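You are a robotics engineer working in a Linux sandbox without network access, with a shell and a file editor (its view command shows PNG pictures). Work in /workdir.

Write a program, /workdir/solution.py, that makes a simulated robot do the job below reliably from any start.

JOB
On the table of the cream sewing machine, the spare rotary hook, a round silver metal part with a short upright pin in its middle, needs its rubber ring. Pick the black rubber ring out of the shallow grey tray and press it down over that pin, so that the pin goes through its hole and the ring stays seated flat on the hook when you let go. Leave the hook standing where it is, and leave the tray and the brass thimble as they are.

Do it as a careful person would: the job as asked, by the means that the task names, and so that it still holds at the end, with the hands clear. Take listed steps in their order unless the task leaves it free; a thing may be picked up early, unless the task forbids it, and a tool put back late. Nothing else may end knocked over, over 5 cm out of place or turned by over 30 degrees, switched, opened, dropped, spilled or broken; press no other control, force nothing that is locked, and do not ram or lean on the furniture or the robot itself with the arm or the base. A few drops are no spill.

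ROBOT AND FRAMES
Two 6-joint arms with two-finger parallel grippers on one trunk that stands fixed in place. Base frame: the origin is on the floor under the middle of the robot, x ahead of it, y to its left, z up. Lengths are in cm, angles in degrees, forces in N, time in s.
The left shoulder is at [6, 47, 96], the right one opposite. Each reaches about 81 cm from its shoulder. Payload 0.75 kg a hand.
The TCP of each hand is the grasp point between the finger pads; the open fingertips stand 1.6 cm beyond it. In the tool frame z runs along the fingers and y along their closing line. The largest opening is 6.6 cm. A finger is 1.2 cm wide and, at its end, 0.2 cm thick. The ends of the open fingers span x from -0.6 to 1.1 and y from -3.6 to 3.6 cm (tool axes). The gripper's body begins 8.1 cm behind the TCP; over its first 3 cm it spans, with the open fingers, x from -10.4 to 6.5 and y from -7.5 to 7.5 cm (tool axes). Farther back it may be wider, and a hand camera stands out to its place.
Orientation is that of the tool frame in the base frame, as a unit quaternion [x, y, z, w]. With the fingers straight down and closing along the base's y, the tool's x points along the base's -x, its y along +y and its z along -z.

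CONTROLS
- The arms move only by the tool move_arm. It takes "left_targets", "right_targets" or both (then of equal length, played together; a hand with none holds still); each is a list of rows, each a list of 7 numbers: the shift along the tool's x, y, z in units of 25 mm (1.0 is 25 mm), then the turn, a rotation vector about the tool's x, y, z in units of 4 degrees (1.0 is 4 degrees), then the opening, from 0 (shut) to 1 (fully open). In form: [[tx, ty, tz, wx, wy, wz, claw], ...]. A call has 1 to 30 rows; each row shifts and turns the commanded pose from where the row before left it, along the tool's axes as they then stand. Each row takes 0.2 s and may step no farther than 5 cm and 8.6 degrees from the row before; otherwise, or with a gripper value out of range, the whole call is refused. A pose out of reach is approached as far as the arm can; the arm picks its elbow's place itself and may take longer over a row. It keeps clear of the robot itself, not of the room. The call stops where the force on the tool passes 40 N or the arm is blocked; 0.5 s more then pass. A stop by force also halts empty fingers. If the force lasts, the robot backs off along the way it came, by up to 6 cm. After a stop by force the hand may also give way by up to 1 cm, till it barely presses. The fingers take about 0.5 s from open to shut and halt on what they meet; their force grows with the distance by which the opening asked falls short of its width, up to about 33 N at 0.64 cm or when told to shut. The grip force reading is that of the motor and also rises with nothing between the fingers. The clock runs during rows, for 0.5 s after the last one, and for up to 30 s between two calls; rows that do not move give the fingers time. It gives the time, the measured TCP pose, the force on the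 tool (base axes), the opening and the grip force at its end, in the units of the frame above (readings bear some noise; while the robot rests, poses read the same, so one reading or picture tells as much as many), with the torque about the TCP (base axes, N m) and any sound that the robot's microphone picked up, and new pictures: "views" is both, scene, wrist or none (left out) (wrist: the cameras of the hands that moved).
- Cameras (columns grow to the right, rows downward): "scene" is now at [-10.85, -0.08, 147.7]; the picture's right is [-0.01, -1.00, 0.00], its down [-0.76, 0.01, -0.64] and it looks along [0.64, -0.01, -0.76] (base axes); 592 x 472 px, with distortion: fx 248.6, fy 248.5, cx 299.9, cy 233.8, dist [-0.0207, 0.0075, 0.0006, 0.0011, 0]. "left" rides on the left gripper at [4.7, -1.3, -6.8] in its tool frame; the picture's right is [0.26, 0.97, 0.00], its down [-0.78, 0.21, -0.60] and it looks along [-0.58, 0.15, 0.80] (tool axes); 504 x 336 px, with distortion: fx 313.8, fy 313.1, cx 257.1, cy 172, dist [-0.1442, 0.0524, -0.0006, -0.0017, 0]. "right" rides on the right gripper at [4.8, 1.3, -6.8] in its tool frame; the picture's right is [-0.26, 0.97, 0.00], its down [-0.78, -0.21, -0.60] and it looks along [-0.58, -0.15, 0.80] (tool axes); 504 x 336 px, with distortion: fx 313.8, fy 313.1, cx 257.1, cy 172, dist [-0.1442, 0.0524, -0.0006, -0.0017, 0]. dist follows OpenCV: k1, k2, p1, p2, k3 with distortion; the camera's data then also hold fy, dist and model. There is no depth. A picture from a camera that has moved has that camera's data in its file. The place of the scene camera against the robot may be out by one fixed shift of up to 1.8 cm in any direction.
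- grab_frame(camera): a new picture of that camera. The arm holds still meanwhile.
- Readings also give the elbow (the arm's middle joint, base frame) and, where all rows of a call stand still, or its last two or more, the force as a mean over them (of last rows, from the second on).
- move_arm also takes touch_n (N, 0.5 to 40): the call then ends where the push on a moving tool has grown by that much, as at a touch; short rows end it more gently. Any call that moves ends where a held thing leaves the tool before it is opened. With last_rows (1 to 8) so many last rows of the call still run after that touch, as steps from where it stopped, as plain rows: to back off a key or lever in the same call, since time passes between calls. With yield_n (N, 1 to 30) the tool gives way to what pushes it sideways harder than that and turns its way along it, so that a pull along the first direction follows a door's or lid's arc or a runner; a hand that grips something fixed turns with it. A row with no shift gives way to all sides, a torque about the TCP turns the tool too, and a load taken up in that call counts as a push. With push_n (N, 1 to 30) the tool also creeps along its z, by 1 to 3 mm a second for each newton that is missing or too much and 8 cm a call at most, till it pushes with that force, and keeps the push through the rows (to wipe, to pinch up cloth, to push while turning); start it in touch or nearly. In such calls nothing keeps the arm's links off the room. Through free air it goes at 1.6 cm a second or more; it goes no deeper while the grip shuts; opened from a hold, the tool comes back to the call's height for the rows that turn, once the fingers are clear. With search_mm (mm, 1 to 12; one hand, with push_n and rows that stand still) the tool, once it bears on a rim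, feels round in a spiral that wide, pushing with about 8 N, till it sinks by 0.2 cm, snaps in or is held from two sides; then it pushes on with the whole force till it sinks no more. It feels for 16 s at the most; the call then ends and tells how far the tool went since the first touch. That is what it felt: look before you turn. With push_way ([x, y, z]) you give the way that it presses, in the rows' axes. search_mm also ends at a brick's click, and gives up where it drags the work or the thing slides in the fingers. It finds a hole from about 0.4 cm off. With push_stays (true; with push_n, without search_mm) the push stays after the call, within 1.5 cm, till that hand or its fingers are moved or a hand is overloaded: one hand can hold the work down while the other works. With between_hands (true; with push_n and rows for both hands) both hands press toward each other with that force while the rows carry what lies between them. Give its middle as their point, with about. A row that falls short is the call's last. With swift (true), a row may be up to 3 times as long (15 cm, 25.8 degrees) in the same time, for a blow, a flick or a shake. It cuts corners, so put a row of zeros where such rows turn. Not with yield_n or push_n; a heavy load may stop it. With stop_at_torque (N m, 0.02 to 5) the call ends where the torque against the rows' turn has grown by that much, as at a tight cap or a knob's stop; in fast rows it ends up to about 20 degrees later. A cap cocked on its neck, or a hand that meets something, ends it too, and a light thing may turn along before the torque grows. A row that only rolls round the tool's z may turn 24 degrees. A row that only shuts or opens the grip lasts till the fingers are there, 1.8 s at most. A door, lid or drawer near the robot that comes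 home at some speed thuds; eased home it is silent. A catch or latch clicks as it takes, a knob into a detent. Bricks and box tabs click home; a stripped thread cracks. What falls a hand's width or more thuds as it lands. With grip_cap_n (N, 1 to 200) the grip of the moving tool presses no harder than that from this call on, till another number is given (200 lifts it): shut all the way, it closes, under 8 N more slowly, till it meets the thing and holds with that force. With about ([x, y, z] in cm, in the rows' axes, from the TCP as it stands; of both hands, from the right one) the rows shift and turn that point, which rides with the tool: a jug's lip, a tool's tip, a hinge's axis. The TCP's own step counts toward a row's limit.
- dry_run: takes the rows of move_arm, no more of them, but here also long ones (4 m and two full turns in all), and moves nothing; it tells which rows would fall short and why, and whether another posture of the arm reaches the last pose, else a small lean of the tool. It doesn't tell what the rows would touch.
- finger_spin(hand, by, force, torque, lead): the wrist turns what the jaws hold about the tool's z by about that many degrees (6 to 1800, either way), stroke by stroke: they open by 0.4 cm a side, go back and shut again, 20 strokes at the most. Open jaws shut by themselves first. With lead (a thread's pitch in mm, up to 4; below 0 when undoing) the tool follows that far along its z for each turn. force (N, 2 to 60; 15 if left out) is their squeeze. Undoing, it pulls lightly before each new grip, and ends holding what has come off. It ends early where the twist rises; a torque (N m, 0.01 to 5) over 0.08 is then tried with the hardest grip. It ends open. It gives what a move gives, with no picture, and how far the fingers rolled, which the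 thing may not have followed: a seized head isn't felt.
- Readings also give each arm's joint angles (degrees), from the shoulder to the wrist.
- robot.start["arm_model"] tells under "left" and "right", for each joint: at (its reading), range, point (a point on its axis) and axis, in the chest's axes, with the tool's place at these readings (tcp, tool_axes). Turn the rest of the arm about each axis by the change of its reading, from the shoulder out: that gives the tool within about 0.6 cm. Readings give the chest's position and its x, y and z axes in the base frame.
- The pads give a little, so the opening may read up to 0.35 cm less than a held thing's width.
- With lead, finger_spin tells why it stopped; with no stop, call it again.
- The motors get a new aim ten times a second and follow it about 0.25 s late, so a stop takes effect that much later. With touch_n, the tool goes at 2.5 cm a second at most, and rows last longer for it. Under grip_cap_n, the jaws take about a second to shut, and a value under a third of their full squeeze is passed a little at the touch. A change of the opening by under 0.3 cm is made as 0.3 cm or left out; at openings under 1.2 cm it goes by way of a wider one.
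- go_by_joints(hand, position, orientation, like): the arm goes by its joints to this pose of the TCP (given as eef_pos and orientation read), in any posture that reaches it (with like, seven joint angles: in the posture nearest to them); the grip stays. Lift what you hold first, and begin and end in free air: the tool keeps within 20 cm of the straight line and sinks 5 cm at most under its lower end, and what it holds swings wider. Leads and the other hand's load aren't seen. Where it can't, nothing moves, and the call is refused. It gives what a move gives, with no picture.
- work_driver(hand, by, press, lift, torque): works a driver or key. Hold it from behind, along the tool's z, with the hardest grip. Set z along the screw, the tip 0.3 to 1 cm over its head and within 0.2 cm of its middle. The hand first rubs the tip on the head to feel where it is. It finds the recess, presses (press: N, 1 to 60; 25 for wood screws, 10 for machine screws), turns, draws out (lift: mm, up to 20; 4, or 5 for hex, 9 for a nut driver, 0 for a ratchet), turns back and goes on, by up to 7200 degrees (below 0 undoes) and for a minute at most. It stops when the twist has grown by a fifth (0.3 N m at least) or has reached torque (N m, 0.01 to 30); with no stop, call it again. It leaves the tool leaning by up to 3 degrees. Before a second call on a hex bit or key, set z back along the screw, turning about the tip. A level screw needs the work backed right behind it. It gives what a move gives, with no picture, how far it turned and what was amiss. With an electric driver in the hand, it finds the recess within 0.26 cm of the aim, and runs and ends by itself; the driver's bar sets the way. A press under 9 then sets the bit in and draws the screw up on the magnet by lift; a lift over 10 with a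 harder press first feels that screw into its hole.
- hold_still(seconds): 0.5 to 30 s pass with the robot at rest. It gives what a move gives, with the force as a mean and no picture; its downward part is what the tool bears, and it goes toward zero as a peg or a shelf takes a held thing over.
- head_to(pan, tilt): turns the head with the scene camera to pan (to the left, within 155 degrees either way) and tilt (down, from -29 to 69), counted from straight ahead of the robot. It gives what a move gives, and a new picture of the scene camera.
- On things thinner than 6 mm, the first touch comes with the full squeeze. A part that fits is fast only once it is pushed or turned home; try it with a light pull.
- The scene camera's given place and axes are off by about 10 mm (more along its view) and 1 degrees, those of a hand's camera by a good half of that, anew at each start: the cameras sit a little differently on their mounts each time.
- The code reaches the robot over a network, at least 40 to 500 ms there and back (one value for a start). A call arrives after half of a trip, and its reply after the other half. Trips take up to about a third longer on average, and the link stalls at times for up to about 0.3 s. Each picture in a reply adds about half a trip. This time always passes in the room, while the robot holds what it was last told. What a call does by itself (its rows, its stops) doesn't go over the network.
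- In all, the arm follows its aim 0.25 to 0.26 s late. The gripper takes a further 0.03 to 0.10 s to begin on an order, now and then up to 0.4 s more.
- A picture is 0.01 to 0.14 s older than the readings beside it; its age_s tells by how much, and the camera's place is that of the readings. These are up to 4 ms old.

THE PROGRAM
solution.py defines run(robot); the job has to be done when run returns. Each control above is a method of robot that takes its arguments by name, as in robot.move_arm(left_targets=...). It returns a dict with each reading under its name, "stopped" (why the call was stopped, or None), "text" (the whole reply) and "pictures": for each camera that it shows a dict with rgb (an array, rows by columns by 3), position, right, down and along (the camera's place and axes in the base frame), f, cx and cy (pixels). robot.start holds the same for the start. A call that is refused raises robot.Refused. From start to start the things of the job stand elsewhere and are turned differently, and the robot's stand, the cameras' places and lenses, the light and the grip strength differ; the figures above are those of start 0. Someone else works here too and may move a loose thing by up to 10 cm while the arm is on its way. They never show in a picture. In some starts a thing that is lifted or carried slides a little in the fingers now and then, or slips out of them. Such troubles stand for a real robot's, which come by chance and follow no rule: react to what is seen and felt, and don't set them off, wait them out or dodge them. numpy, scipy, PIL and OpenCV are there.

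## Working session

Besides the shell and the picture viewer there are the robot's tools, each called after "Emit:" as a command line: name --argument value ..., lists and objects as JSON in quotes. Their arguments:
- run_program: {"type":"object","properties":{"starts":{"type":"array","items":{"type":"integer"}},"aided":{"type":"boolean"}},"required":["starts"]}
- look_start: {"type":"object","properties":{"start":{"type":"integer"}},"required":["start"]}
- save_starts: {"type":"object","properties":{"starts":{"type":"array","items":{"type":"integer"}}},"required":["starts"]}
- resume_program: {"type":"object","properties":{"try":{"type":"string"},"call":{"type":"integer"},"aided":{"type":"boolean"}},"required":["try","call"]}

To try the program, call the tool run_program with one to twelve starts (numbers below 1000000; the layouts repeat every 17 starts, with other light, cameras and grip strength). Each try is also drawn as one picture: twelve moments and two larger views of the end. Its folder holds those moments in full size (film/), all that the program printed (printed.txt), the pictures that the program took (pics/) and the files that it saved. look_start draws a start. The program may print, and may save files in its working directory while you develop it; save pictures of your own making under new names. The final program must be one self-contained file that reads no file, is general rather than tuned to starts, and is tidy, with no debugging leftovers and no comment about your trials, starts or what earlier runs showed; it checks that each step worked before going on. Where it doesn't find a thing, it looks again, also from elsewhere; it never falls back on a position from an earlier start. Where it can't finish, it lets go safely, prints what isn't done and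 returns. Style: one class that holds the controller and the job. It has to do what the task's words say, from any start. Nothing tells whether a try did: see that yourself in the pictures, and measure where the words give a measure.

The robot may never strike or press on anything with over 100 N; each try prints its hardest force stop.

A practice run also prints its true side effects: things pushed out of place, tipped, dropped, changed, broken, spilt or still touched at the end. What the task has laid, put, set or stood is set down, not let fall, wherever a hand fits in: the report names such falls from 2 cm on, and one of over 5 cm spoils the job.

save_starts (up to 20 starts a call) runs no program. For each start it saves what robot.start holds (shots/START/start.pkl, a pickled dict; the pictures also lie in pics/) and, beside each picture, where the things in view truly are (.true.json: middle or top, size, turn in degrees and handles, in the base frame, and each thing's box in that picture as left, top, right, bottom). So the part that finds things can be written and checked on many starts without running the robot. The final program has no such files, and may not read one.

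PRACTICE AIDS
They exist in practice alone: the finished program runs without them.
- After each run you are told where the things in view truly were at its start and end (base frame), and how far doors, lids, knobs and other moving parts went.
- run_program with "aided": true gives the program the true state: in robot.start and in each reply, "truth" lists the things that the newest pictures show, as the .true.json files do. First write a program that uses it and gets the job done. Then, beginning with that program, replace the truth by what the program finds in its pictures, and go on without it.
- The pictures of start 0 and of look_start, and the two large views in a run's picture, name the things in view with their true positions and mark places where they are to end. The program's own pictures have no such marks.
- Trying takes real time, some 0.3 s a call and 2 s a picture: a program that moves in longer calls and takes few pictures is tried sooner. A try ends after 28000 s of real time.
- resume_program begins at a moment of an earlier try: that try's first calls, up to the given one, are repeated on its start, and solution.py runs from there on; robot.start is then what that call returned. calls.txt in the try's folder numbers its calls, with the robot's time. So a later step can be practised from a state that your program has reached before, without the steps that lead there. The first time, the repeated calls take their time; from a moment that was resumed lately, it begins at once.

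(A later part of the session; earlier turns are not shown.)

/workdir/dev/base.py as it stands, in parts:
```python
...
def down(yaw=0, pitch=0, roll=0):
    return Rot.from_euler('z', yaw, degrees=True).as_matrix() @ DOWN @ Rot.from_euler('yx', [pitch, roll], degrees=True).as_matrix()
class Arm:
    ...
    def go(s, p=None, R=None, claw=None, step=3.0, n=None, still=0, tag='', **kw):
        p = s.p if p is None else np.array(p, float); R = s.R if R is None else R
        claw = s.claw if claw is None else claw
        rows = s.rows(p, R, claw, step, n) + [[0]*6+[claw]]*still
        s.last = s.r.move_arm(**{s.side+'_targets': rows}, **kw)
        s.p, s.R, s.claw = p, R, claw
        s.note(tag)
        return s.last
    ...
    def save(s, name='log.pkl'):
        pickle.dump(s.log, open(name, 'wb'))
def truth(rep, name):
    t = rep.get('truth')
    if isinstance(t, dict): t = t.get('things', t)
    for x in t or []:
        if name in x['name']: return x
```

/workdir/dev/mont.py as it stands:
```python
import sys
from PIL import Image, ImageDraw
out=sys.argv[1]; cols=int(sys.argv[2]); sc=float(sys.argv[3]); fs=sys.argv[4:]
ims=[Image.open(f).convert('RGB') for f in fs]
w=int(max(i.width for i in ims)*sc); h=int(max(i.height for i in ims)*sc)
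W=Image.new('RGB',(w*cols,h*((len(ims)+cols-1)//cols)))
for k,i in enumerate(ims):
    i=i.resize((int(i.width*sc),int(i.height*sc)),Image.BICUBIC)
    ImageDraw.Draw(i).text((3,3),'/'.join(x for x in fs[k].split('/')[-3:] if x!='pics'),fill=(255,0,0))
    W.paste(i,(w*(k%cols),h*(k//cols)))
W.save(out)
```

View /tmp/a.png

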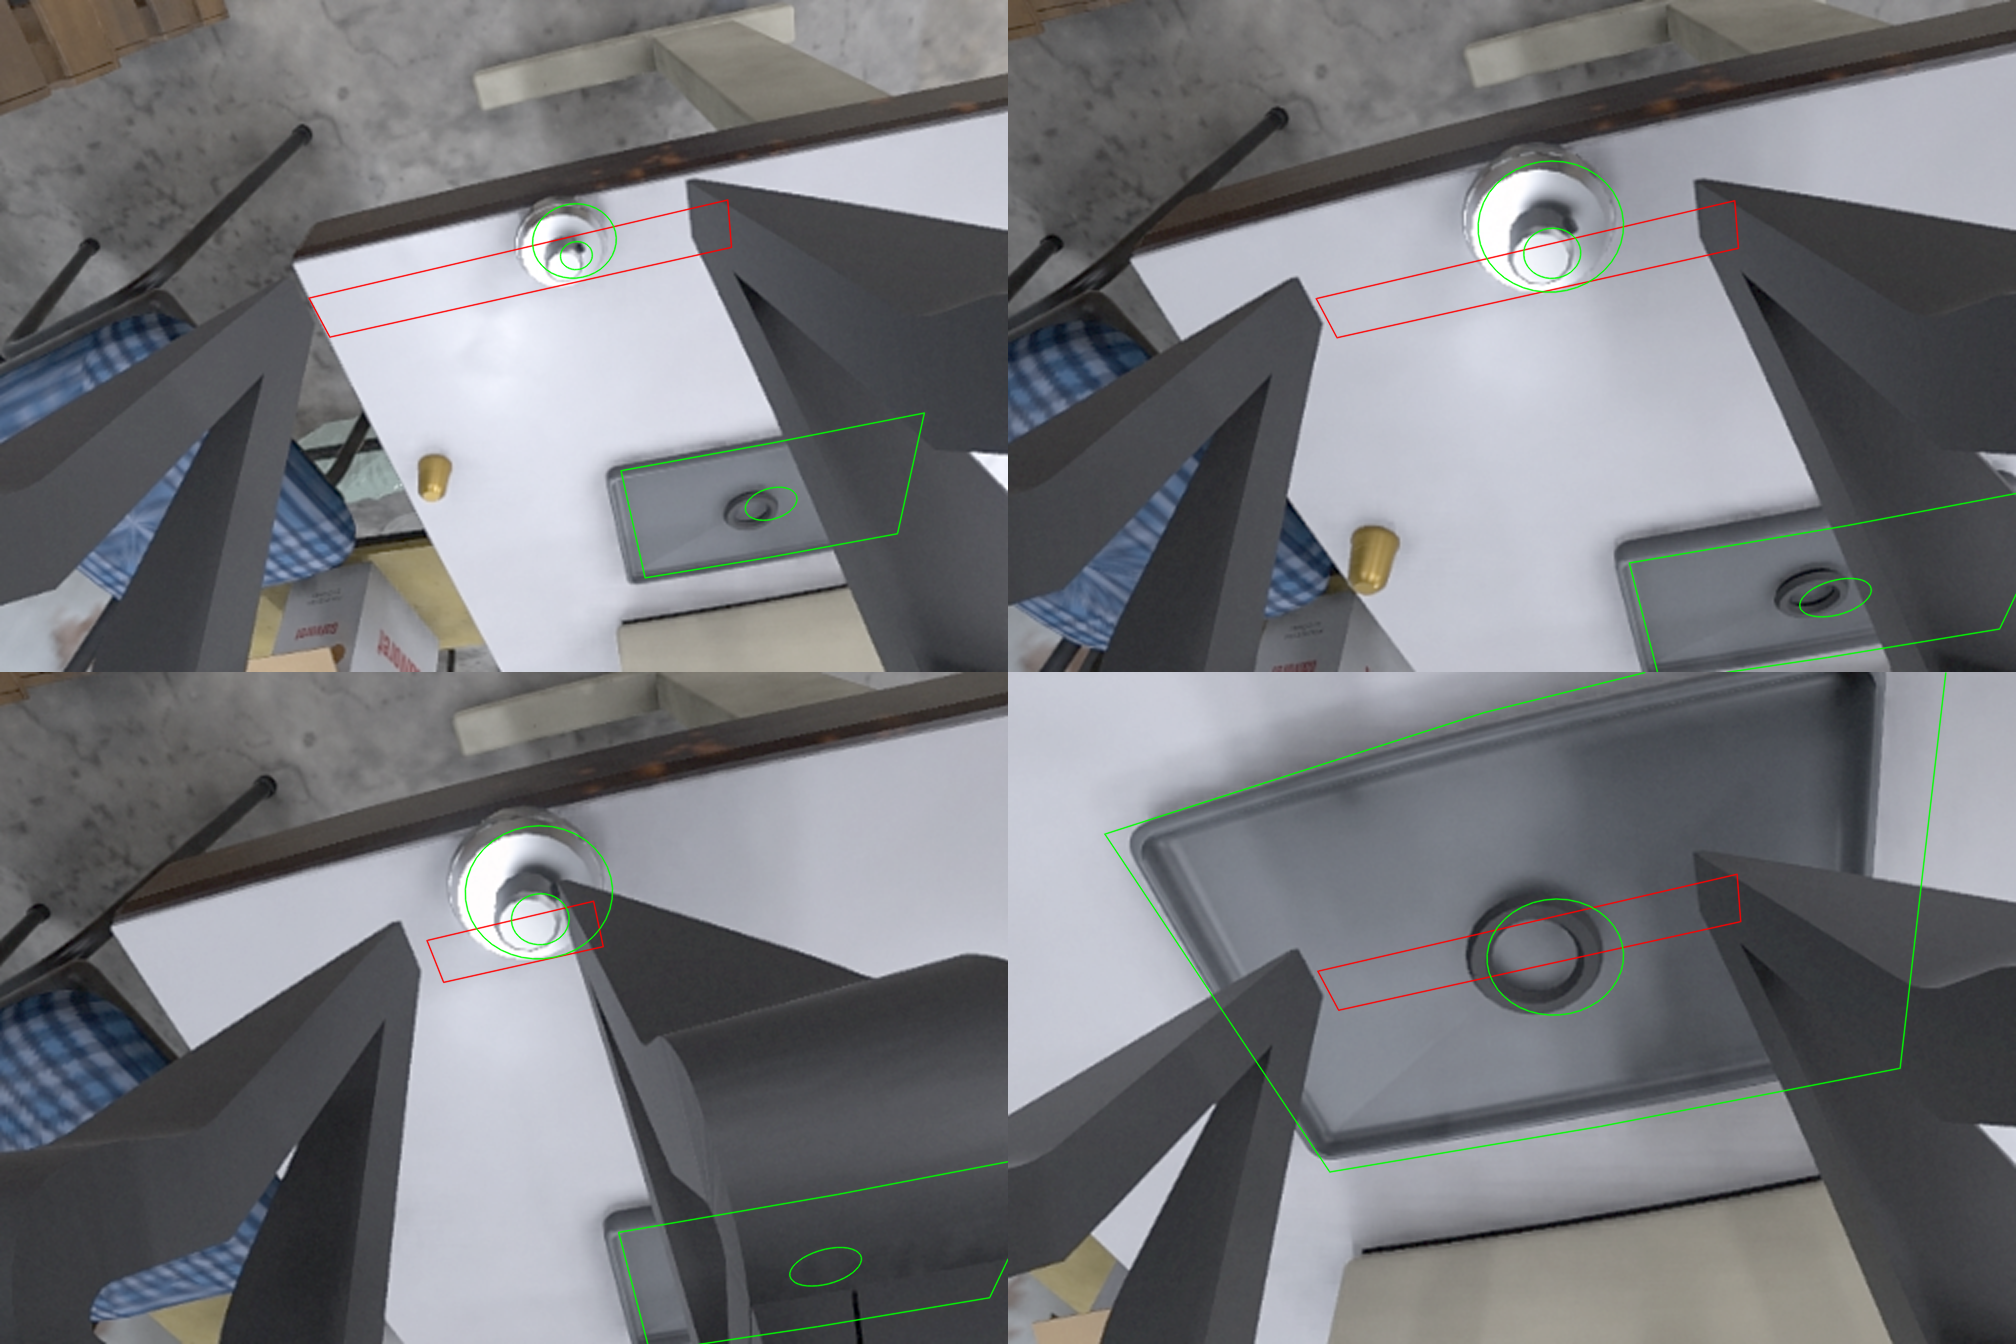

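```bash
cd /workdir && cat > dev/e2.py <<'E'
def run(robot):
    ring = np.array(truth(robot.start, 'tyre')['centre']); hook = np.array(truth(robot.start, 'hook')['centre'])
    a = Arm(robot, 'right'); b = Arm(robot, 'left')
    def both(tag):
        r = robot.grab_frame(camera='left'); b.last = r; b.log.append((tag, b.p, b.R, dict(r)))
        print('   ', truth(r, 'tyre'))
    b.go([ring[0]-2, ring[1]+20, 90], down(-90, -30), tag='obs0')
    print(b.R)
    a.go([ring[0], ring[1], 84], down(), claw=0.65, tag='r84')
    b.go([ring[0]-2, ring[1]+13, 79], down(-90, -30), tag='obs', views='both')
    a.go([ring[0], ring[1], 77], tag='r77', views='wrist'); both('r77')
    a.go([ring[0], ring[1], 75.5], tag='r75.5', step=0.3, views='wrist'); both('75.5')
    a.go([ring[0], ring[1], 75.1], tag='r75.1', step=0.2, views='wrist'); both('75.1')
    a.save(); b.save('logb.pkl')
E
cat dev/base.py dev/e2.py > solution.py
```

```text
(no output)
```

Emit:
run_program --starts '[0]' --aided true

```text
start 0: the program ran to its end; ended at 15 s after 9 calls; force stops 0; side effects: none; picture: runs/003_start0/film.png
truly, at the start (base frame, cm): new winder tyre middle [49.0, -7.7, 73.7], turned -90.0 degrees; new rotary hook middle [30.6, -14.9, 74.4], turned -157.0 degrees; new thimble middle [42.0, -23.7, 74.0], turned -90.0 degrees; coverstitch machine foot lifter middle [64.9, -1.3, 92.2], turned to 70.0 degrees (shut 0.0, open 70.0); label tray middle [49.0, -7.7, 73.5], turned 0.0 degrees; coverstitch machine needle bar middle [67.0, -10.0, 88.6], slid to 0.0 (shut 0.0, open 2.4); coverstitch machine presser foot middle [67.0, -8.5, 86.3], slid to 1.2 (shut 0.0, open 1.2); coverstitch machine feed dog middle [67.0, -9.9, 81.6], slid to 0.0 (shut -0.6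, open 0.6); coverstitch machine first tension knob middle [76.0, -14.1, 100.5], turned to 90.0 degrees (shut 0.0, open 180.0)
truly, at the end (base frame, cm): new winder tyre middle [49.0, -7.7, 73.7], turned -90.0 degrees; new rotary hook middle [30.6, -14.9, 74.4], turned -157.0 degrees; label tray middle [49.0, -7.7, 73.5], turned 0.0 degrees; new thimble middle [42.0, -23.7, 74.0], turned -90.0 degrees; coverstitch machine feed dog middle [67.0, -9.9, 81.6], slid to 0.0 (shut -0.6, open 0.6); coverstitch machine presser foot middle [67.0, -8.5, 86.3], slid to 1.2 (shut 0.0, open 1.2); coverstitch machine needle bar middle [67.0, -10.0, 88.6], slid to 0.0 (shut 0.0, open 2.4); coverstitch machine foot lifter middle [64.9, -1.3, 92.2], turned to 70.0 degrees (shut 0.0, open 70.0); coverstitch machine looper cover middle [79.0, -17.2, 77.2], turned to 0.0 degrees (shut 0.0, open 85.0); coverstitch machine first tension knob middle [76.0, -14.1, 100.5], turned to 90.0 degrees (shut 0.0, open 180.0)
truly, parts that move: coverstitch machine foot lifter turns from 0 (shut) to 70 (open) degrees: 70 at the start, 70 to 70 on the way, 70 at the end; coverstitch machine needle bar slides from 0 (shut) to 24 (open) mm: 0 at the start, 0 to 0 on the way, 0 at the end; coverstitch machine presser foot slides from 0 (shut) to 12 (open) mm: 12 at the start, 12 to 12 on the way, 12 at the end; coverstitch machine feed dog slides from -6 (shut) to 6 (open) mm: 0 at the start, 0 to 0 on the way, 0 at the end; coverstitch machine first tension knob turns from 0 (shut) to 180 (open) degrees: 90 at the start, 90 to 90 on the way, 90 at the end; coverstitch machine looper cover turns from 0 (shut) to 85 (open) degrees: 0 at the start, 0 to 0 on the way, 0 at the end
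obs0 t 3.5 cmd [47.  12.3 90. ] meas-cmd [-0.28 -0.09  0.44] rot [-0.33  0.02  0.08] F [-18.0, 9.6, -1.8] w 6.6 0.0 stop None
[[-0.    1.    0.  ]
 [ 0.87  0.   -0.5 ]
 [-0.5   0.   -0.87]]
r84 t 6.6 cmd [49.  -7.7 84. ] meas-cmd [ 0.18 -0.22  0.19] rot [-0.34  0.11  0.  ] F [-22.7, -21.0, -0.9] w 4.3 0.2 stop None
obs t 8.4 cmd [47.   5.3 79. ] meas-cmd [-0.15  0.17  0.59] rot [-0.18  0.21 -0.48] F [-16.0, 13.1, 5.1] w 6.6 0.2 stop None
r77 t 9.9 cmd [49.  -7.7 77. ] meas-cmd [0.37 0.02 0.68] rot [ 0.   -0.23  0.  ] F [3.7, 2.9, 5.3] w 4.3 0.1 stop None
    {'name': 'new winder tyre', 'centre': [49.0, -7.7, 73.7], 'size': [3.5, 3.5, 0.8], 'yaw': -90.0, 'tilt': 0, 'foot_top_z': [73.3, 74.1]}
r75.5 t 12.2 cmd [49.  -7.7 75.5] meas-cmd [0.38 0.03 0.59] rot [ 0.   -0.23  0.  ] F [3.8, 3.3, 5.3] w 4.3 0.1 stop None
    {'name': 'new winder tyre', 'centre': [49.0, -7.7, 73.7], 'size': [3.5, 3.5, 0.8], 'yaw': -90.0, 'tilt': 0, 'foot_top_z': [73.3, 74.1]}
r75.1 t 14.0 cmd [49.  -7.7 75.1] meas-cmd [0.37 0.02 0.64] rot [ 0.   -0.23  0.  ] F [5.6, 3.4, 4.7] w 4.3 0.1 stop None
    {'name': 'new winder tyre', 'centre': [49.0, -7.7, 73.7], 'size': [3.5, 3.5, 0.8], 'yaw': -90.0, 'tilt': 0, 'foot_top_z': [73.3, 74.1]}
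```

```bash
cd /workdir && ls runs/003_start0/pics/*.png;  python3 dev/mont.py /tmp/a.png 3 1.1 $(ls runs/003_start0/pics/*.png | tail -n +4)
```

```text
runs/003_start0/pics/000_left.png
runs/003_start0/pics/000_right.png
runs/003_start0/pics/000_scene.png
runs/003_start0/pics/004_left.png
runs/003_start0/pics/004_scene.png
runs/003_start0/pics/005_right.png
runs/003_start0/pics/006_left.png
runs/003_start0/pics/007_right.png
runs/003_start0/pics/008_left.png
runs/003_start0/pics/009_right.png
runs/003_start0/pics/011_left.png
```

View /tmp/a.png

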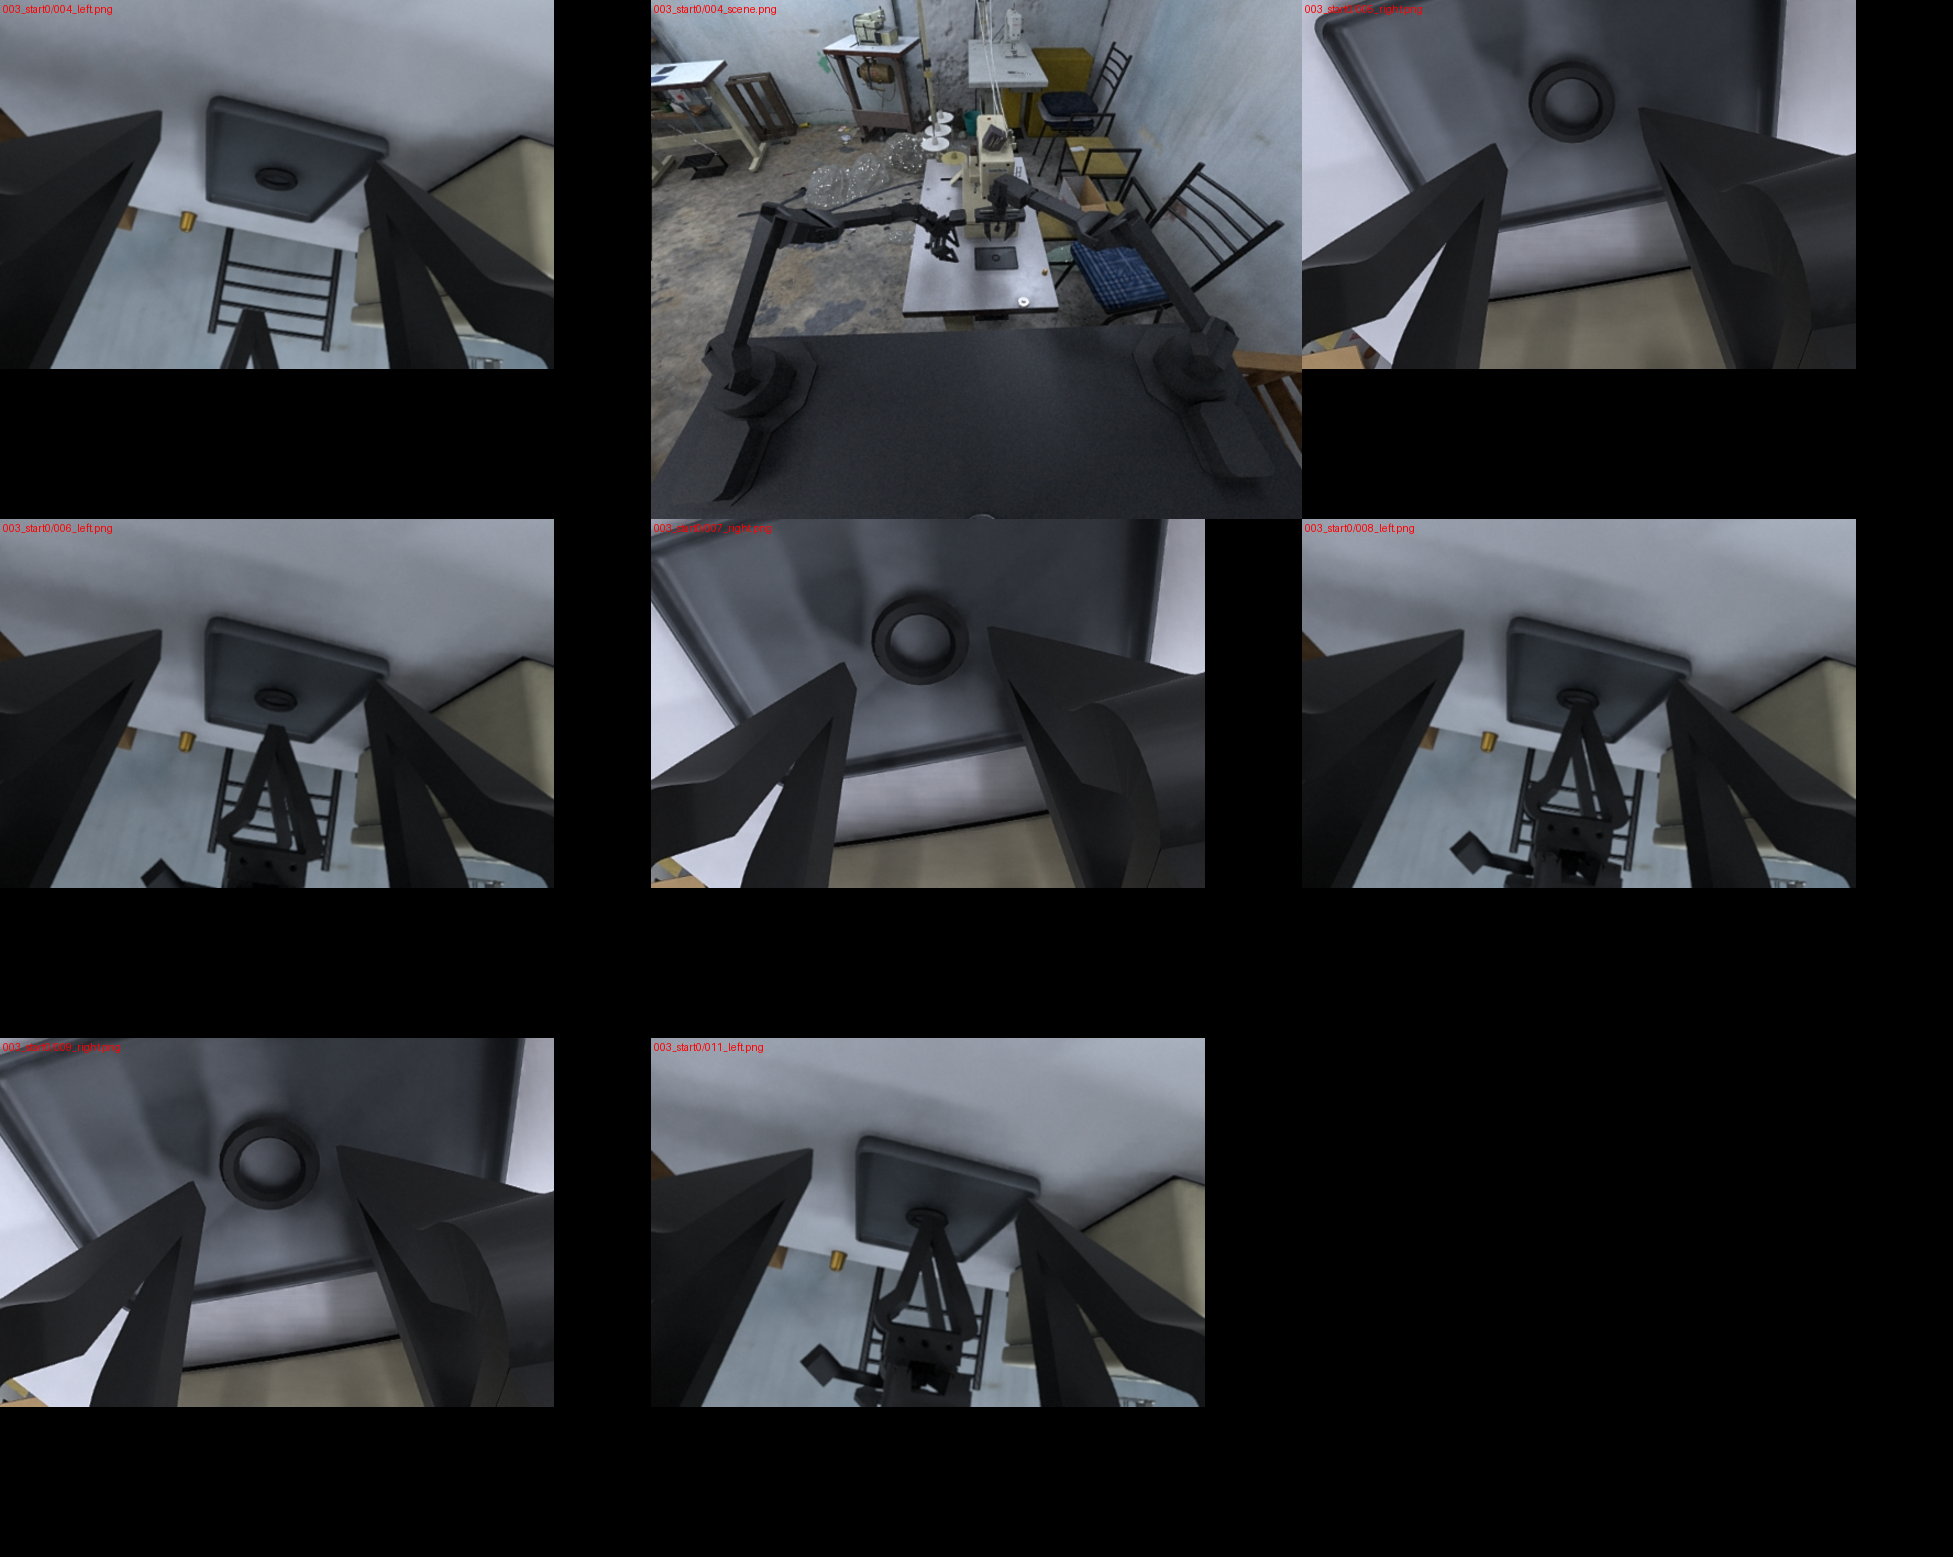

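```bash
cd /workdir && cat > dev/e3.py <<'E'
def run(robot):
    a = Arm(robot, 'right'); b = Arm(robot, 'left')
    a.p = np.array([49, -7.7, 75.1]); a.R = down(); a.claw = .65
    def both(tag):
        r = robot.grab_frame(camera='left'); b.last = r; b.log.append((tag, b.p, b.R, dict(r)))
        print('   ', truth(r, 'tyre'))
    for z in (74.8, 74.6, 74.4, 74.2, 74.0, 73.8):
        a.go([48.8, -7.7, z], tag='dn', step=0.2)
    a.go(views='wrist'); both('low')
    a.go([48.8, -7.7, 74.6], tag='up', step=0.2)
    for cap in (1, 3, 6, 12):
        r = a.go(claw=0, still=6, grip_cap_n=cap, tag=f'cap{cap}', views='wrist'); both('cap')
    print(r['text'])
    a.save(); b.save('logb.pkl')
E
cat dev/base.py dev/e3.py > solution.py
```

```text
(no output)
```

Emit:
resume_program --try "003_start0" --call 9 --aided true

```text
start 0: the program ran to its end; ended at 37 s after 17 calls; force stops 0; side effects: label tray is still touched; winder tyre is still touched; picture: runs/004_start0/film.png
truly, at the start (base frame, cm): new winder tyre middle [49.0, -7.7, 73.7], turned -90.0 degrees; new rotary hook middle [30.6, -14.9, 74.4], turned -157.0 degrees; new thimble middle [42.0, -23.7, 74.0], turned -90.0 degrees; coverstitch machine foot lifter middle [64.9, -1.3, 92.2], turned to 70.0 degrees (shut 0.0, open 70.0); label tray middle [49.0, -7.7, 73.5], turned 0.0 degrees; coverstitch machine needle bar middle [67.0, -10.0, 88.6], slid to 0.0 (shut 0.0, open 2.4); coverstitch machine presser foot middle [67.0, -8.5, 86.3], slid to 1.2 (shut 0.0, open 1.2); coverstitch machine feed dog middle [67.0, -9.9, 81.6], slid to 0.0 (shut -0.6, open 0.6); coverstitch machine first tension knob middle [76.0, -14.1, 100.5], turned to 90.0 degrees (shut 0.0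, open 180.0)
truly, at the end (base frame, cm): new winder tyre middle [49.2, -7.9, 73.7], turned -91.0 degrees; new rotary hook middle [30.6, -14.9, 74.4], turned -157.0 degrees; label tray middle [49.2, -7.0, 73.5], turned 0.0 degrees; new thimble middle [42.0, -23.7, 74.0], turned -90.0 degrees; coverstitch machine feed dog middle [67.0, -9.9, 81.6], slid to 0.0 (shut -0.6, open 0.6); coverstitch machine presser foot middle [67.0, -8.5, 86.3], slid to 1.2 (shut 0.0, open 1.2); coverstitch machine needle bar middle [67.0, -10.0, 88.6], slid to 0.0 (shut 0.0, open 2.4); coverstitch machine foot lifter middle [64.9, -1.3, 92.2], turned to 70.0 degrees (shut 0.0, open 70.0); coverstitch machine looper cover middle [79.0, -17.2, 77.2], turned to 0.0 degrees (shut 0.0, open 85.0); coverstitch machine first tension knob middle [76.0, -14.1, 100.5], turned to 90.0 degrees (shut 0.0, open 180.0)
truly, parts that move: coverstitch machine foot lifter turns from 0 (shut) to 70 (open) degrees: 70 at the start, 70 to 70 on the way, 70 at the end; coverstitch machine needle bar slides from 0 (shut) to 24 (open) mm: 0 at the start, 0 to 0 on the way, 0 at the end; coverstitch machine presser foot slides from 0 (shut) to 12 (open) mm: 12 at the start, 12 to 12 on the way, 12 at the end; coverstitch machine feed dog slides from -6 (shut) to 6 (open) mm: 0 at the start, 0 to 0 on the way, 0 at the end; coverstitch machine first tension knob turns from 0 (shut) to 180 (open) degrees: 90 at the start, 90 to 90 on the way, 90 at the end; coverstitch machine looper cover turns from 0 (shut) to 85 (open) degrees: 0 at the start, 0 to 0 on the way, 0 at the end
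4.32 0.1 stop None
dn t 21.3 cmd [48.8 -7.7 73.8] meas-cmd [0.37 0.06 1.17] rot [ 0.11 -0.46 -0.11] F [-10.0, -10.0, 10.7] w 4.32 0.9 stop None
 t 22.2 cmd [48.8 -7.7 73.8] meas-cmd [0.38 0.06 1.17] rot [ 0.11 -0.46 -0.11] F [-14.9, -15.0, 12.7] w 4.32 0.8 stop None
    {'name': 'new winder tyre', 'centre': [49.1, -7.6, 73.7], 'size': [3.5, 3.5, 0.8], 'yaw': -90.0, 'tilt': 0, 'foot_top_z': [73.3, 74.1]}
up t 24.3 cmd [48.8 -7.7 74.6] meas-cmd [0.38 0.05 0.37] rot [ 0.   -0.46 -0.11] F [-10.4, -10.5, 6.3] w 4.28 0.1 stop None
cap1 t 28.3 cmd [48.8 -7.7 74.6] meas-cmd [ 0.43 -0.05  0.35] rot [-0.23 -0.46 -0.11] F [3.0, 1.8, 6.5] w 3.04 3.5 stop None
    {'name': 'new winder tyre', 'centre': [49.2, -7.9, 73.7], 'size': [3.5, 3.5, 0.8], 'yaw': -91.0, 'tilt': 1, 'foot_top_z': [73.3, 74.2]}
cap3 t 30.9 cmd [48.8 -7.7 74.6] meas-cmd [ 0.43 -0.05  0.35] rot [-0.23 -0.46 -0.11] F [2.7, 1.7, 6.4] w 3.04 3.5 stop None
    {'name': 'new winder tyre', 'centre': [49.2, -7.9, 73.7], 'size': [3.5, 3.5, 0.8], 'yaw': -91.0, 'tilt': 1, 'foot_top_z': [73.3, 74.2]}
cap6 t 33.5 cmd [48.8 -7.7 74.6] meas-cmd [ 0.42 -0.04  0.36] rot [-0.23 -0.46 -0.11] F [2.4, 2.0, 5.3] w 3.04 2.9 stop None
    {'name': 'new winder tyre', 'centre': [49.2, -7.9, 73.7], 'size': [3.5, 3.5, 0.8], 'yaw': -91.0, 'tilt': 1, 'foot_top_z': [73.3, 74.2]}
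cap12 t 36.1 cmd [48.8 -7.7 74.6] meas-cmd [ 0.43 -0.05  0.36] rot [-0.23 -0.46 -0.11] F [3.2, 2.9, 5.1] w 2.99 11.2 stop None
    {'name': 'new winder tyre', 'centre': [49.2, -7.9, 73.7], 'size': [3.5, 3.5, 0.8], 'yaw': -91.0, 'tilt': 1, 'foot_top_z': [73.3, 74.2]}
time_s: 36.1
left_eef_pos: [46.88, 5.42, 79.49]
left_orientation: [0.684, 0.681, -0.186, 0.183]
left_contact_force: [-15.6, 12.5, 5.5]
left_mean force: [-15.69, 13.29, 5.06]
left_wrist_torque: [0.17, 0.18, -0.26]
left_gripper_width: 6.6
left_gripper_force: 0.2
left_joint angles: [37.6, 46.9, 0.0, 73.9, 34.3, 45.4, -74.3]
left_elbow: [26.6, 31.21, 112.19]
right_eef_pos: [49.23, -7.75, 74.96]
right_orientation: [0.001, 1.0, -0.002, 0.004]
right_contact_force: [3.2, 2.9, 5.1]
right_mean force: [2.62, 1.54, 5.24]
right_wrist_torque: [-0.02, 0.02, 0.0]
right_gripper_width: 2.99
right_gripper_force: 11.2
right_joint angles: [42.4, 64.3, 0.0, 42.7, -0.5, 72.8, 42.6]
right_elbow: [27.91, -27.01, 103.68]
right joints allow a turn about the tool's z of: [130.0, -210.0]
chest position: [-0.01, 0.01, 96.01]
chest axes: [[1.0, 0.0, 0.0001], [0.0, 1.0, 0.0], [-0.0001, 0.0, 1.0]]
head pan, tilt: [-0.4, 49.9]
```

```bash
cd /workdir && head -7 runs/004_start0/printed.txt; cat runs/004_start0/calls.txt; cat > dev/crop.py <<'E'
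import sys, numpy as np
from PIL import Image, ImageDraw
# out cols size gamma  then groups:  @x,y,r files...
out=sys.argv[1]; cols=int(sys.argv[2]); S=int(sys.argv[3]); g=float(sys.argv[4]); ims=[]
for f in sys.argv[5:]:
    if f[0]=='@': x,y,r=map(int,f[1:].split(',')); continue
    i=Image.open(f).convert('RGB').crop((x-r,y-r,x+r,y+r)).resize((S,S),Image.BICUBIC)
    i=Image.fromarray(((np.array(i)/255.)**g*255).astype('uint8'))
    ImageDraw.Draw(i).text((3,3),'/'.join(x for x in f.split('/')[-3:] if x!='pics'),fill=(255,0,0)); ims.append(i)
W=Image.new('RGB',(S*cols,S*((len(ims)+cols-1)//cols)))
for k,i in enumerate(ims): W.paste(i,(S*(k%cols),S*(k//cols)))
W.save(out)
E
python3 dev/crop.py /tmp/a.png 5 380 0.6 @245,135,90 $(ls runs/004_start0/pics/*right.png|tail -5) @252,165,45 $(ls runs/004_start0/pics/*left.png | tail -5)
```

```text
dn t 15.7 cmd [48.8 -7.7 74.8] meas-cmd [0.37 0.04 0.6 ] rot [-0.11 -0.23  0.  ] F [6.8, 5.2, 4.0] w 4.3 0.1 stop None
dn t 16.9 cmd [48.8 -7.7 74.6] meas-cmd [ 0.24 -0.08  0.39] rot [-0.23  0.    0.  ] F [-10.7, -8.9, 5.7] w 4.3 0.0 stop None
dn t 17.8 cmd [48.8 -7.7 74.4] meas-cmd [ 0.24 -0.08  0.58] rot [-0.23  0.    0.  ] F [-12.2, -12.8, 7.3] w 4.3 0.2 stop None
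dn t 19.0 cmd [48.8 -7.7 74.2] meas-cmd [ 0.25 -0.07  0.77] rot [-0.23  0.    0.  ] F [-16.2, -15.1, 8.7] w 4.32 0.5 stop None
dn t 20.2 cmd [48.8 -7.7 74. ] meas-cmd [ 0.3  -0.01  0.96] rot [-0.11 -0.23 -0.11] F [-16.5, -15.1, 10.6] w 4.32 0.1 stop None
dn t 21.3 cmd [48.8 -7.7 73.8] meas-cmd [0.37 0.06 1.17] rot [ 0.11 -0.46 -0.11] F [-10.0, -10.0, 10.7] w 4.32 0.9 stop None
 t 22.2 cmd [48.8 -7.7 73.8] meas-cmd [0.38 0.06 1.17] rot [ 0.11 -0.46 -0.11] F [-14.9, -15.0, 12.7] w 4.32 0.8 stop None
1 3.5 s move_arm
2 6.6 s move_arm
3 8.4 s move_arm
4 9.9 s move_arm
5 10.3 s grab_frame
6 12.2 s move_arm
7 12.6 s grab_frame
8 14.0 s move_arm
9 14.4 s grab_frame
10 15.7 s move_arm
11 16.9 s move_arm
12 17.8 s move_arm
13 19.0 s move_arm
14 20.2 s move_arm
15 21.3 s move_arm
16 22.2 s move_arm
17 22.6 s grab_frame
18 24.3 s move_arm
19 28.3 s move_arm
20 28.6 s grab_frame
21 30.9 s move_arm
22 31.2 s grab_frame
23 33.5 s move_arm
24 33.9 s grab_frame
25 36.1 s move_arm
26 36.6 s grab_frame
```

View /tmp/a.png

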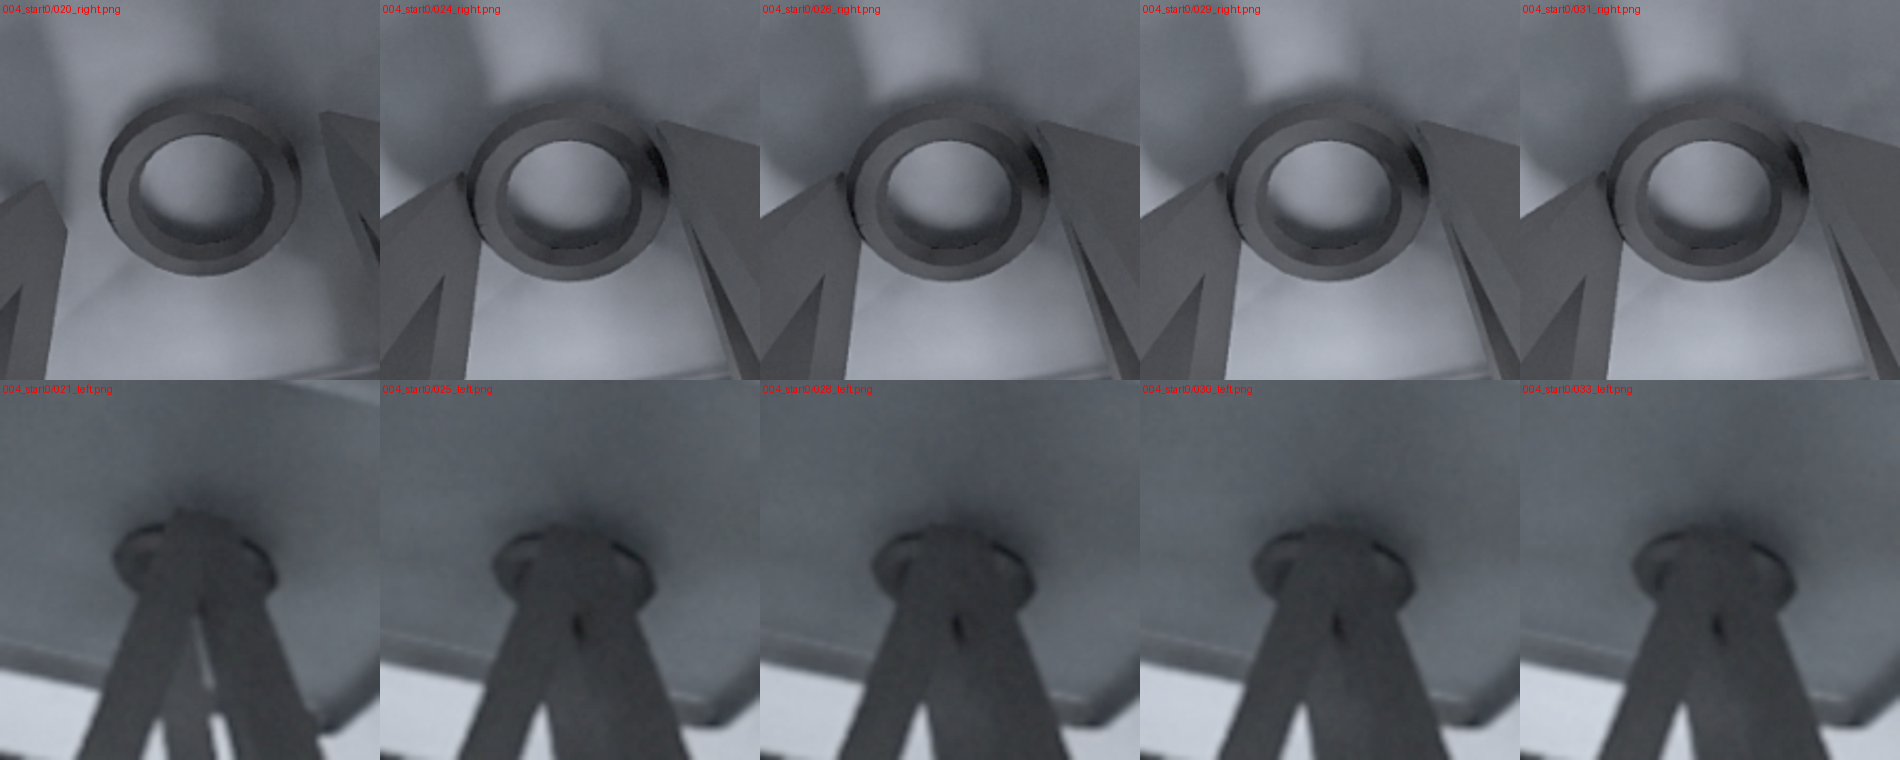

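```bash
cd /workdir && cat > dev/e4.py <<'E'
def run(robot):
    a = Arm(robot, 'right'); b = Arm(robot, 'left')
    a.p = np.array([48.8, -7.7, 74.6]); a.R = down(); a.claw = 0
    b.p = np.array([47, 5.3, 79]); b.R = down(-90, -30)
    def both(tag):
        r = robot.grab_frame(camera='left'); b.last = r; b.log.append((tag, b.p, b.R, dict(r)))
        print('   ', truth(r, 'tyre'), truth(r, 'hook'))
    a.go([48.8, -7.7, 81], step=1, tag='lift', views='wrist')
    a.go([30.6, -14.9, 81], step=2, tag='over', views='wrist')
    b.go([29, -3.5, 78], down(-90, -45), tag='obs'); both('over')
    for z in (79, 77.8):
        a.go([30.6, -14.9, z], step=0.5, tag='dn', views='wrist'); both('dn')
    a.save(); b.save('logb.pkl')
E
cat dev/base.py dev/e4.py > solution.py
```

```text
(no output)
```

Emit:
resume_program --try "004_start0" --call 26 --aided true

```text
start 0: the program ran to its end; ended at 48 s after 8 calls; force stops 0; side effects: winder tyre is still touched; picture: runs/005_start0/film.png
truly, at the start (base frame, cm): new winder tyre middle [49.0, -7.7, 73.7], turned -90.0 degrees; new rotary hook middle [30.6, -14.9, 74.4], turned -157.0 degrees; new thimble middle [42.0, -23.7, 74.0], turned -90.0 degrees; coverstitch machine foot lifter middle [64.9, -1.3, 92.2], turned to 70.0 degrees (shut 0.0, open 70.0); label tray middle [49.0, -7.7, 73.5], turned 0.0 degrees; coverstitch machine needle bar middle [67.0, -10.0, 88.6], slid to 0.0 (shut 0.0, open 2.4); coverstitch machine presser foot middle [67.0, -8.5, 86.3], slid to 1.2 (shut 0.0, open 1.2); coverstitch machine feed dog middle [67.0, -9.9, 81.6], slid to 0.0 (shut -0.6, open 0.6); coverstitch machine first tension knob middle [76.0, -14.1, 100.5], turned to 90.0 degrees (shut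 0.0, open 180.0)
truly, at the end (base frame, cm): new winder tyre middle [30.9, -15.0, 77.1], turned -92.0 degrees; new rotary hook middle [30.6, -14.9, 74.4], turned -157.0 degrees; new thimble middle [42.0, -23.7, 74.0], turned -90.0 degrees; label tray middle [48.9, -7.3, 73.5], turned 0.0 degrees; coverstitch machine presser foot middle [67.0, -8.5, 86.3], slid to 1.2 (shut 0.0, open 1.2); coverstitch machine foot lifter middle [64.9, -1.3, 92.2], turned to 70.0 degrees (shut 0.0, open 70.0)
truly, parts that move: coverstitch machine foot lifter turns from 0 (shut) to 70 (open) degrees: 70 at the start, 70 to 70 on the way, 70 at the end; coverstitch machine needle bar slides from 0 (shut) to 24 (open) mm: 0 at the start, 0 to 0 on the way, 0 at the end; coverstitch machine presser foot slides from 0 (shut) to 12 (open) mm: 12 at the start, 12 to 12 on the way, 12 at the end; coverstitch machine feed dog slides from -6 (shut) to 6 (open) mm: 0 at the start, 0 to 0 on the way, 0 at the end; coverstitch machine first tension knob turns from 0 (shut) to 180 (open) degrees: 90 at the start, 90 to 90 on the way, 90 at the end; coverstitch machine looper cover turns from 0 (shut) to 85 (open) degrees: 0 at the start, 0 to 0 on the way, 0 at the end
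lift t 38.9 cmd [48.8 -7.7 81. ] meas-cmd [-0.36 -0.69 -2.6 ] rot [-2.18  1.6  -0.11] F [-0.8, -0.7, -8.2] w 2.99 11.5 stop None
over t 41.8 cmd [ 30.6 -14.9  81. ] meas-cmd [ 0.16 -0.43 -0.98] rot [-1.6   0.57 -0.23] F [10.2, 11.2, -6.7] w 2.99 10.8 stop None
obs t 44.0 cmd [29.  -3.5 78. ] meas-cmd [ 0.02  0.28 -1.35] rot [ 1.16  0.39 -0.34] F [8.7, -13.8, -11.9] w 6.6 0.1 stop None
    {'name': 'new winder tyre', 'centre': [30.5, -15.6, 78.8], 'size': [3.5, 3.5, 0.8], 'yaw': -92.0, 'tilt': 3, 'foot_top_z': [78.3, 79.3]} {'name': 'new rotary hook', 'centre': [30.6, -14.9, 74.4], 'size': [3.4, 3.4, 2.8], 'yaw': -157.0, 'tilt': 0, 'foot_top_z': [73.0, 75.8]}
dn t 45.9 cmd [ 30.6 -14.9  79. ] meas-cmd [0.4  0.06 0.57] rot [ 0.11 -0.8  -0.11] F [1.9, 2.3, 5.1] w 2.99 11.5 stop None
    {'name': 'new winder tyre', 'centre': [30.9, -15.0, 78.3], 'size': [3.5, 3.5, 0.8], 'yaw': -92.0, 'tilt': 2, 'foot_top_z': [77.8, 78.8]} {'name': 'new rotary hook', 'centre': [30.6, -14.9, 74.4], 'size': [3.4, 3.4, 2.8], 'yaw': -157.0, 'tilt': 0, 'foot_top_z': [73.0, 75.8]}
dn t 47.8 cmd [ 30.6 -14.9  77.8] meas-cmd [0.44 0.08 0.54] rot [ 0.11 -0.8  -0.11] F [3.1, 3.1, 5.4] w 2.99 11.6 stop None
    {'name': 'new winder tyre', 'centre': [30.9, -15.0, 77.1], 'size': [3.5, 3.5, 0.8], 'yaw': -92.0, 'tilt': 2, 'foot_top_z': [76.6, 77.5]} {'name': 'new rotary hook', 'centre': [30.6, -14.9, 74.4], 'size': [3.4, 3.4, 2.8], 'yaw': -157.0, 'tilt': 0, 'foot_top_z': [73.0, 75.8]}
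```

```bash
cd /workdir && python3 dev/mont.py /tmp/a.png 3 1.3 $(ls runs/005_start0/pics/*right.png|tail -3) $(ls runs/005_start0/pics/*left.png | tail -3)
```

```text
(no output)
```

View /tmp/a.png

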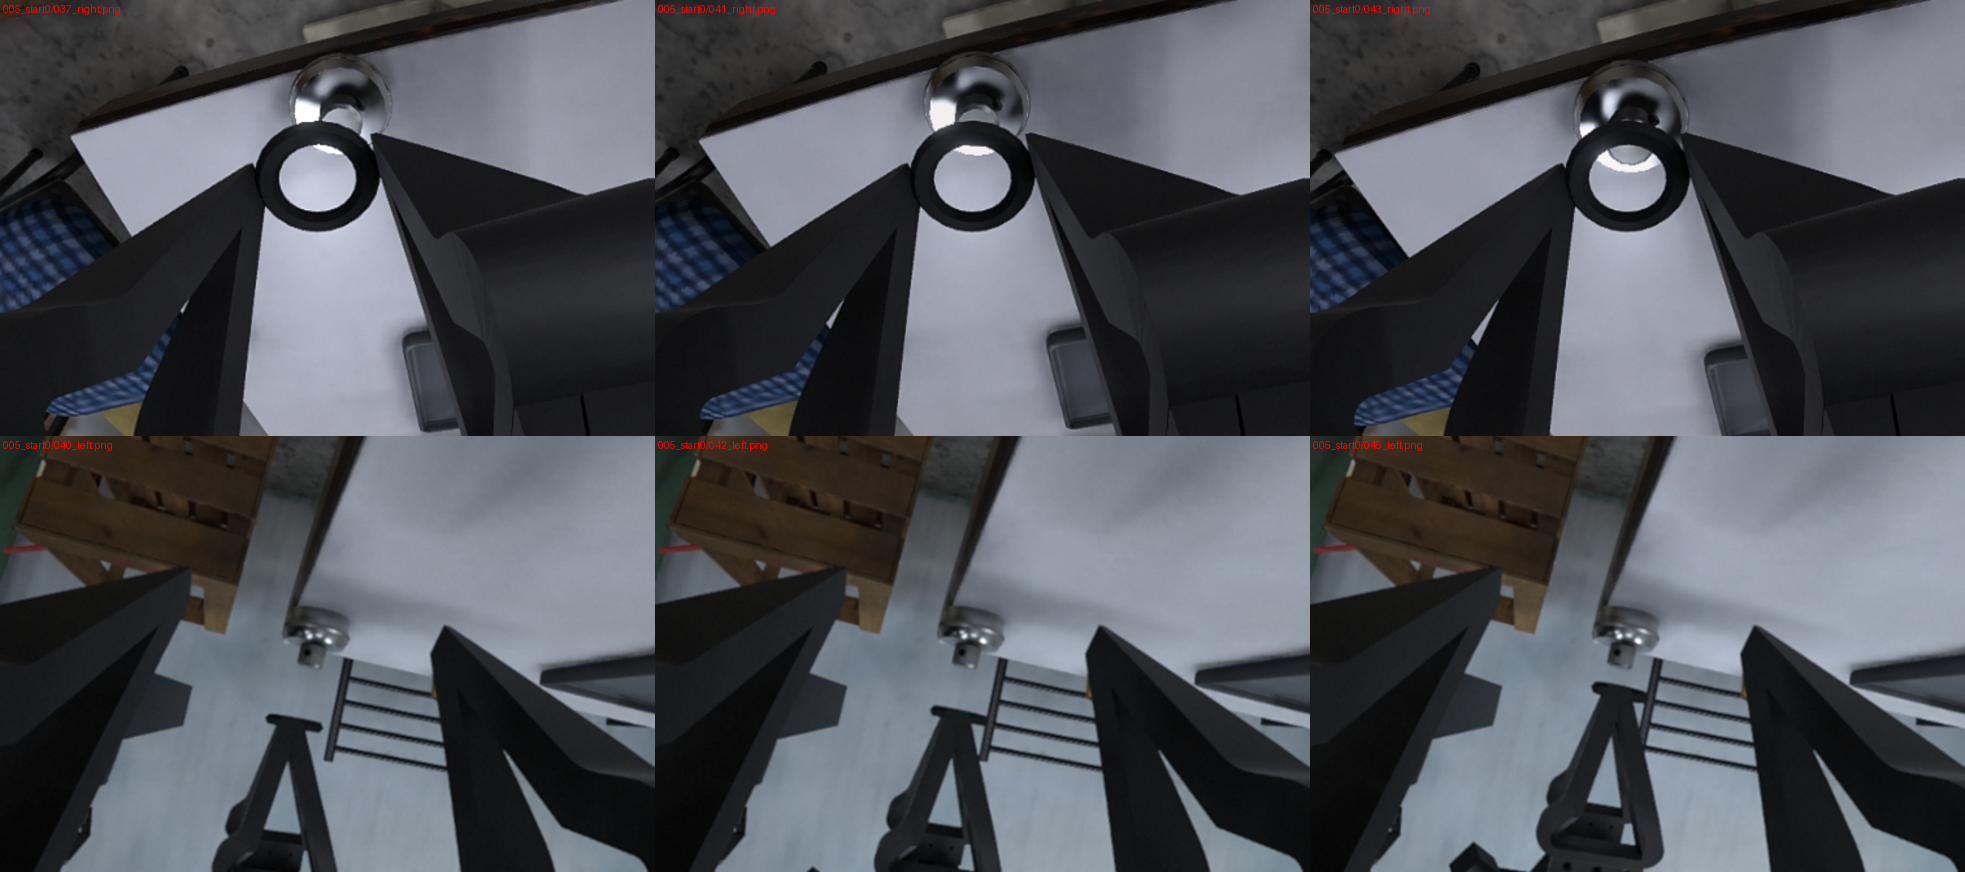

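```bash
cd /workdir && cat > dev/e5.py <<'E'
def run(robot):
    a = Arm(robot, 'right'); b = Arm(robot, 'left')
    a.p = np.array([30.6, -14.9, 77.8]); a.R = down(); a.claw = 0
    def tr(r):
        t=truth(r,'tyre'); h=truth(r,'hook'); print('    ring', t['centre'], t['tilt'], 'hook', h['centre'], h['tilt'], h['yaw'])
    def both(tag):
        r = robot.grab_frame(camera='left'); b.last = r; b.log.append((tag, b.p, b.R, dict(r))); tr(r)
    for z in (77, 76.4, 75.8, 75.4, 75, 74.6, 74.0, 73.4):
        pic = z in (76.4, 75.4, 74.0)
        tr(a.go([30.3, -14.8, z], step=0.3, tag='dn', views='wrist' if pic else 'none'))
        if pic: both('dn')
    tr(a.go([30.3, -14.8, 75.4], step=0.3, tag='relax'))
    tr(a.go(claw=0.65, still=2, tag='open', views='wrist'))
    tr(a.go([30.3, -14.8, 81], step=1, tag='up', views='wrist')); both('end')
    a.save(); b.save('logb.pkl')
E
cat dev/base.py dev/e5.py > solution.py; tail -2 runs/005_start0/calls.txt
```

```text
33 47.8 s move_arm
34 48.1 s grab_frame
```

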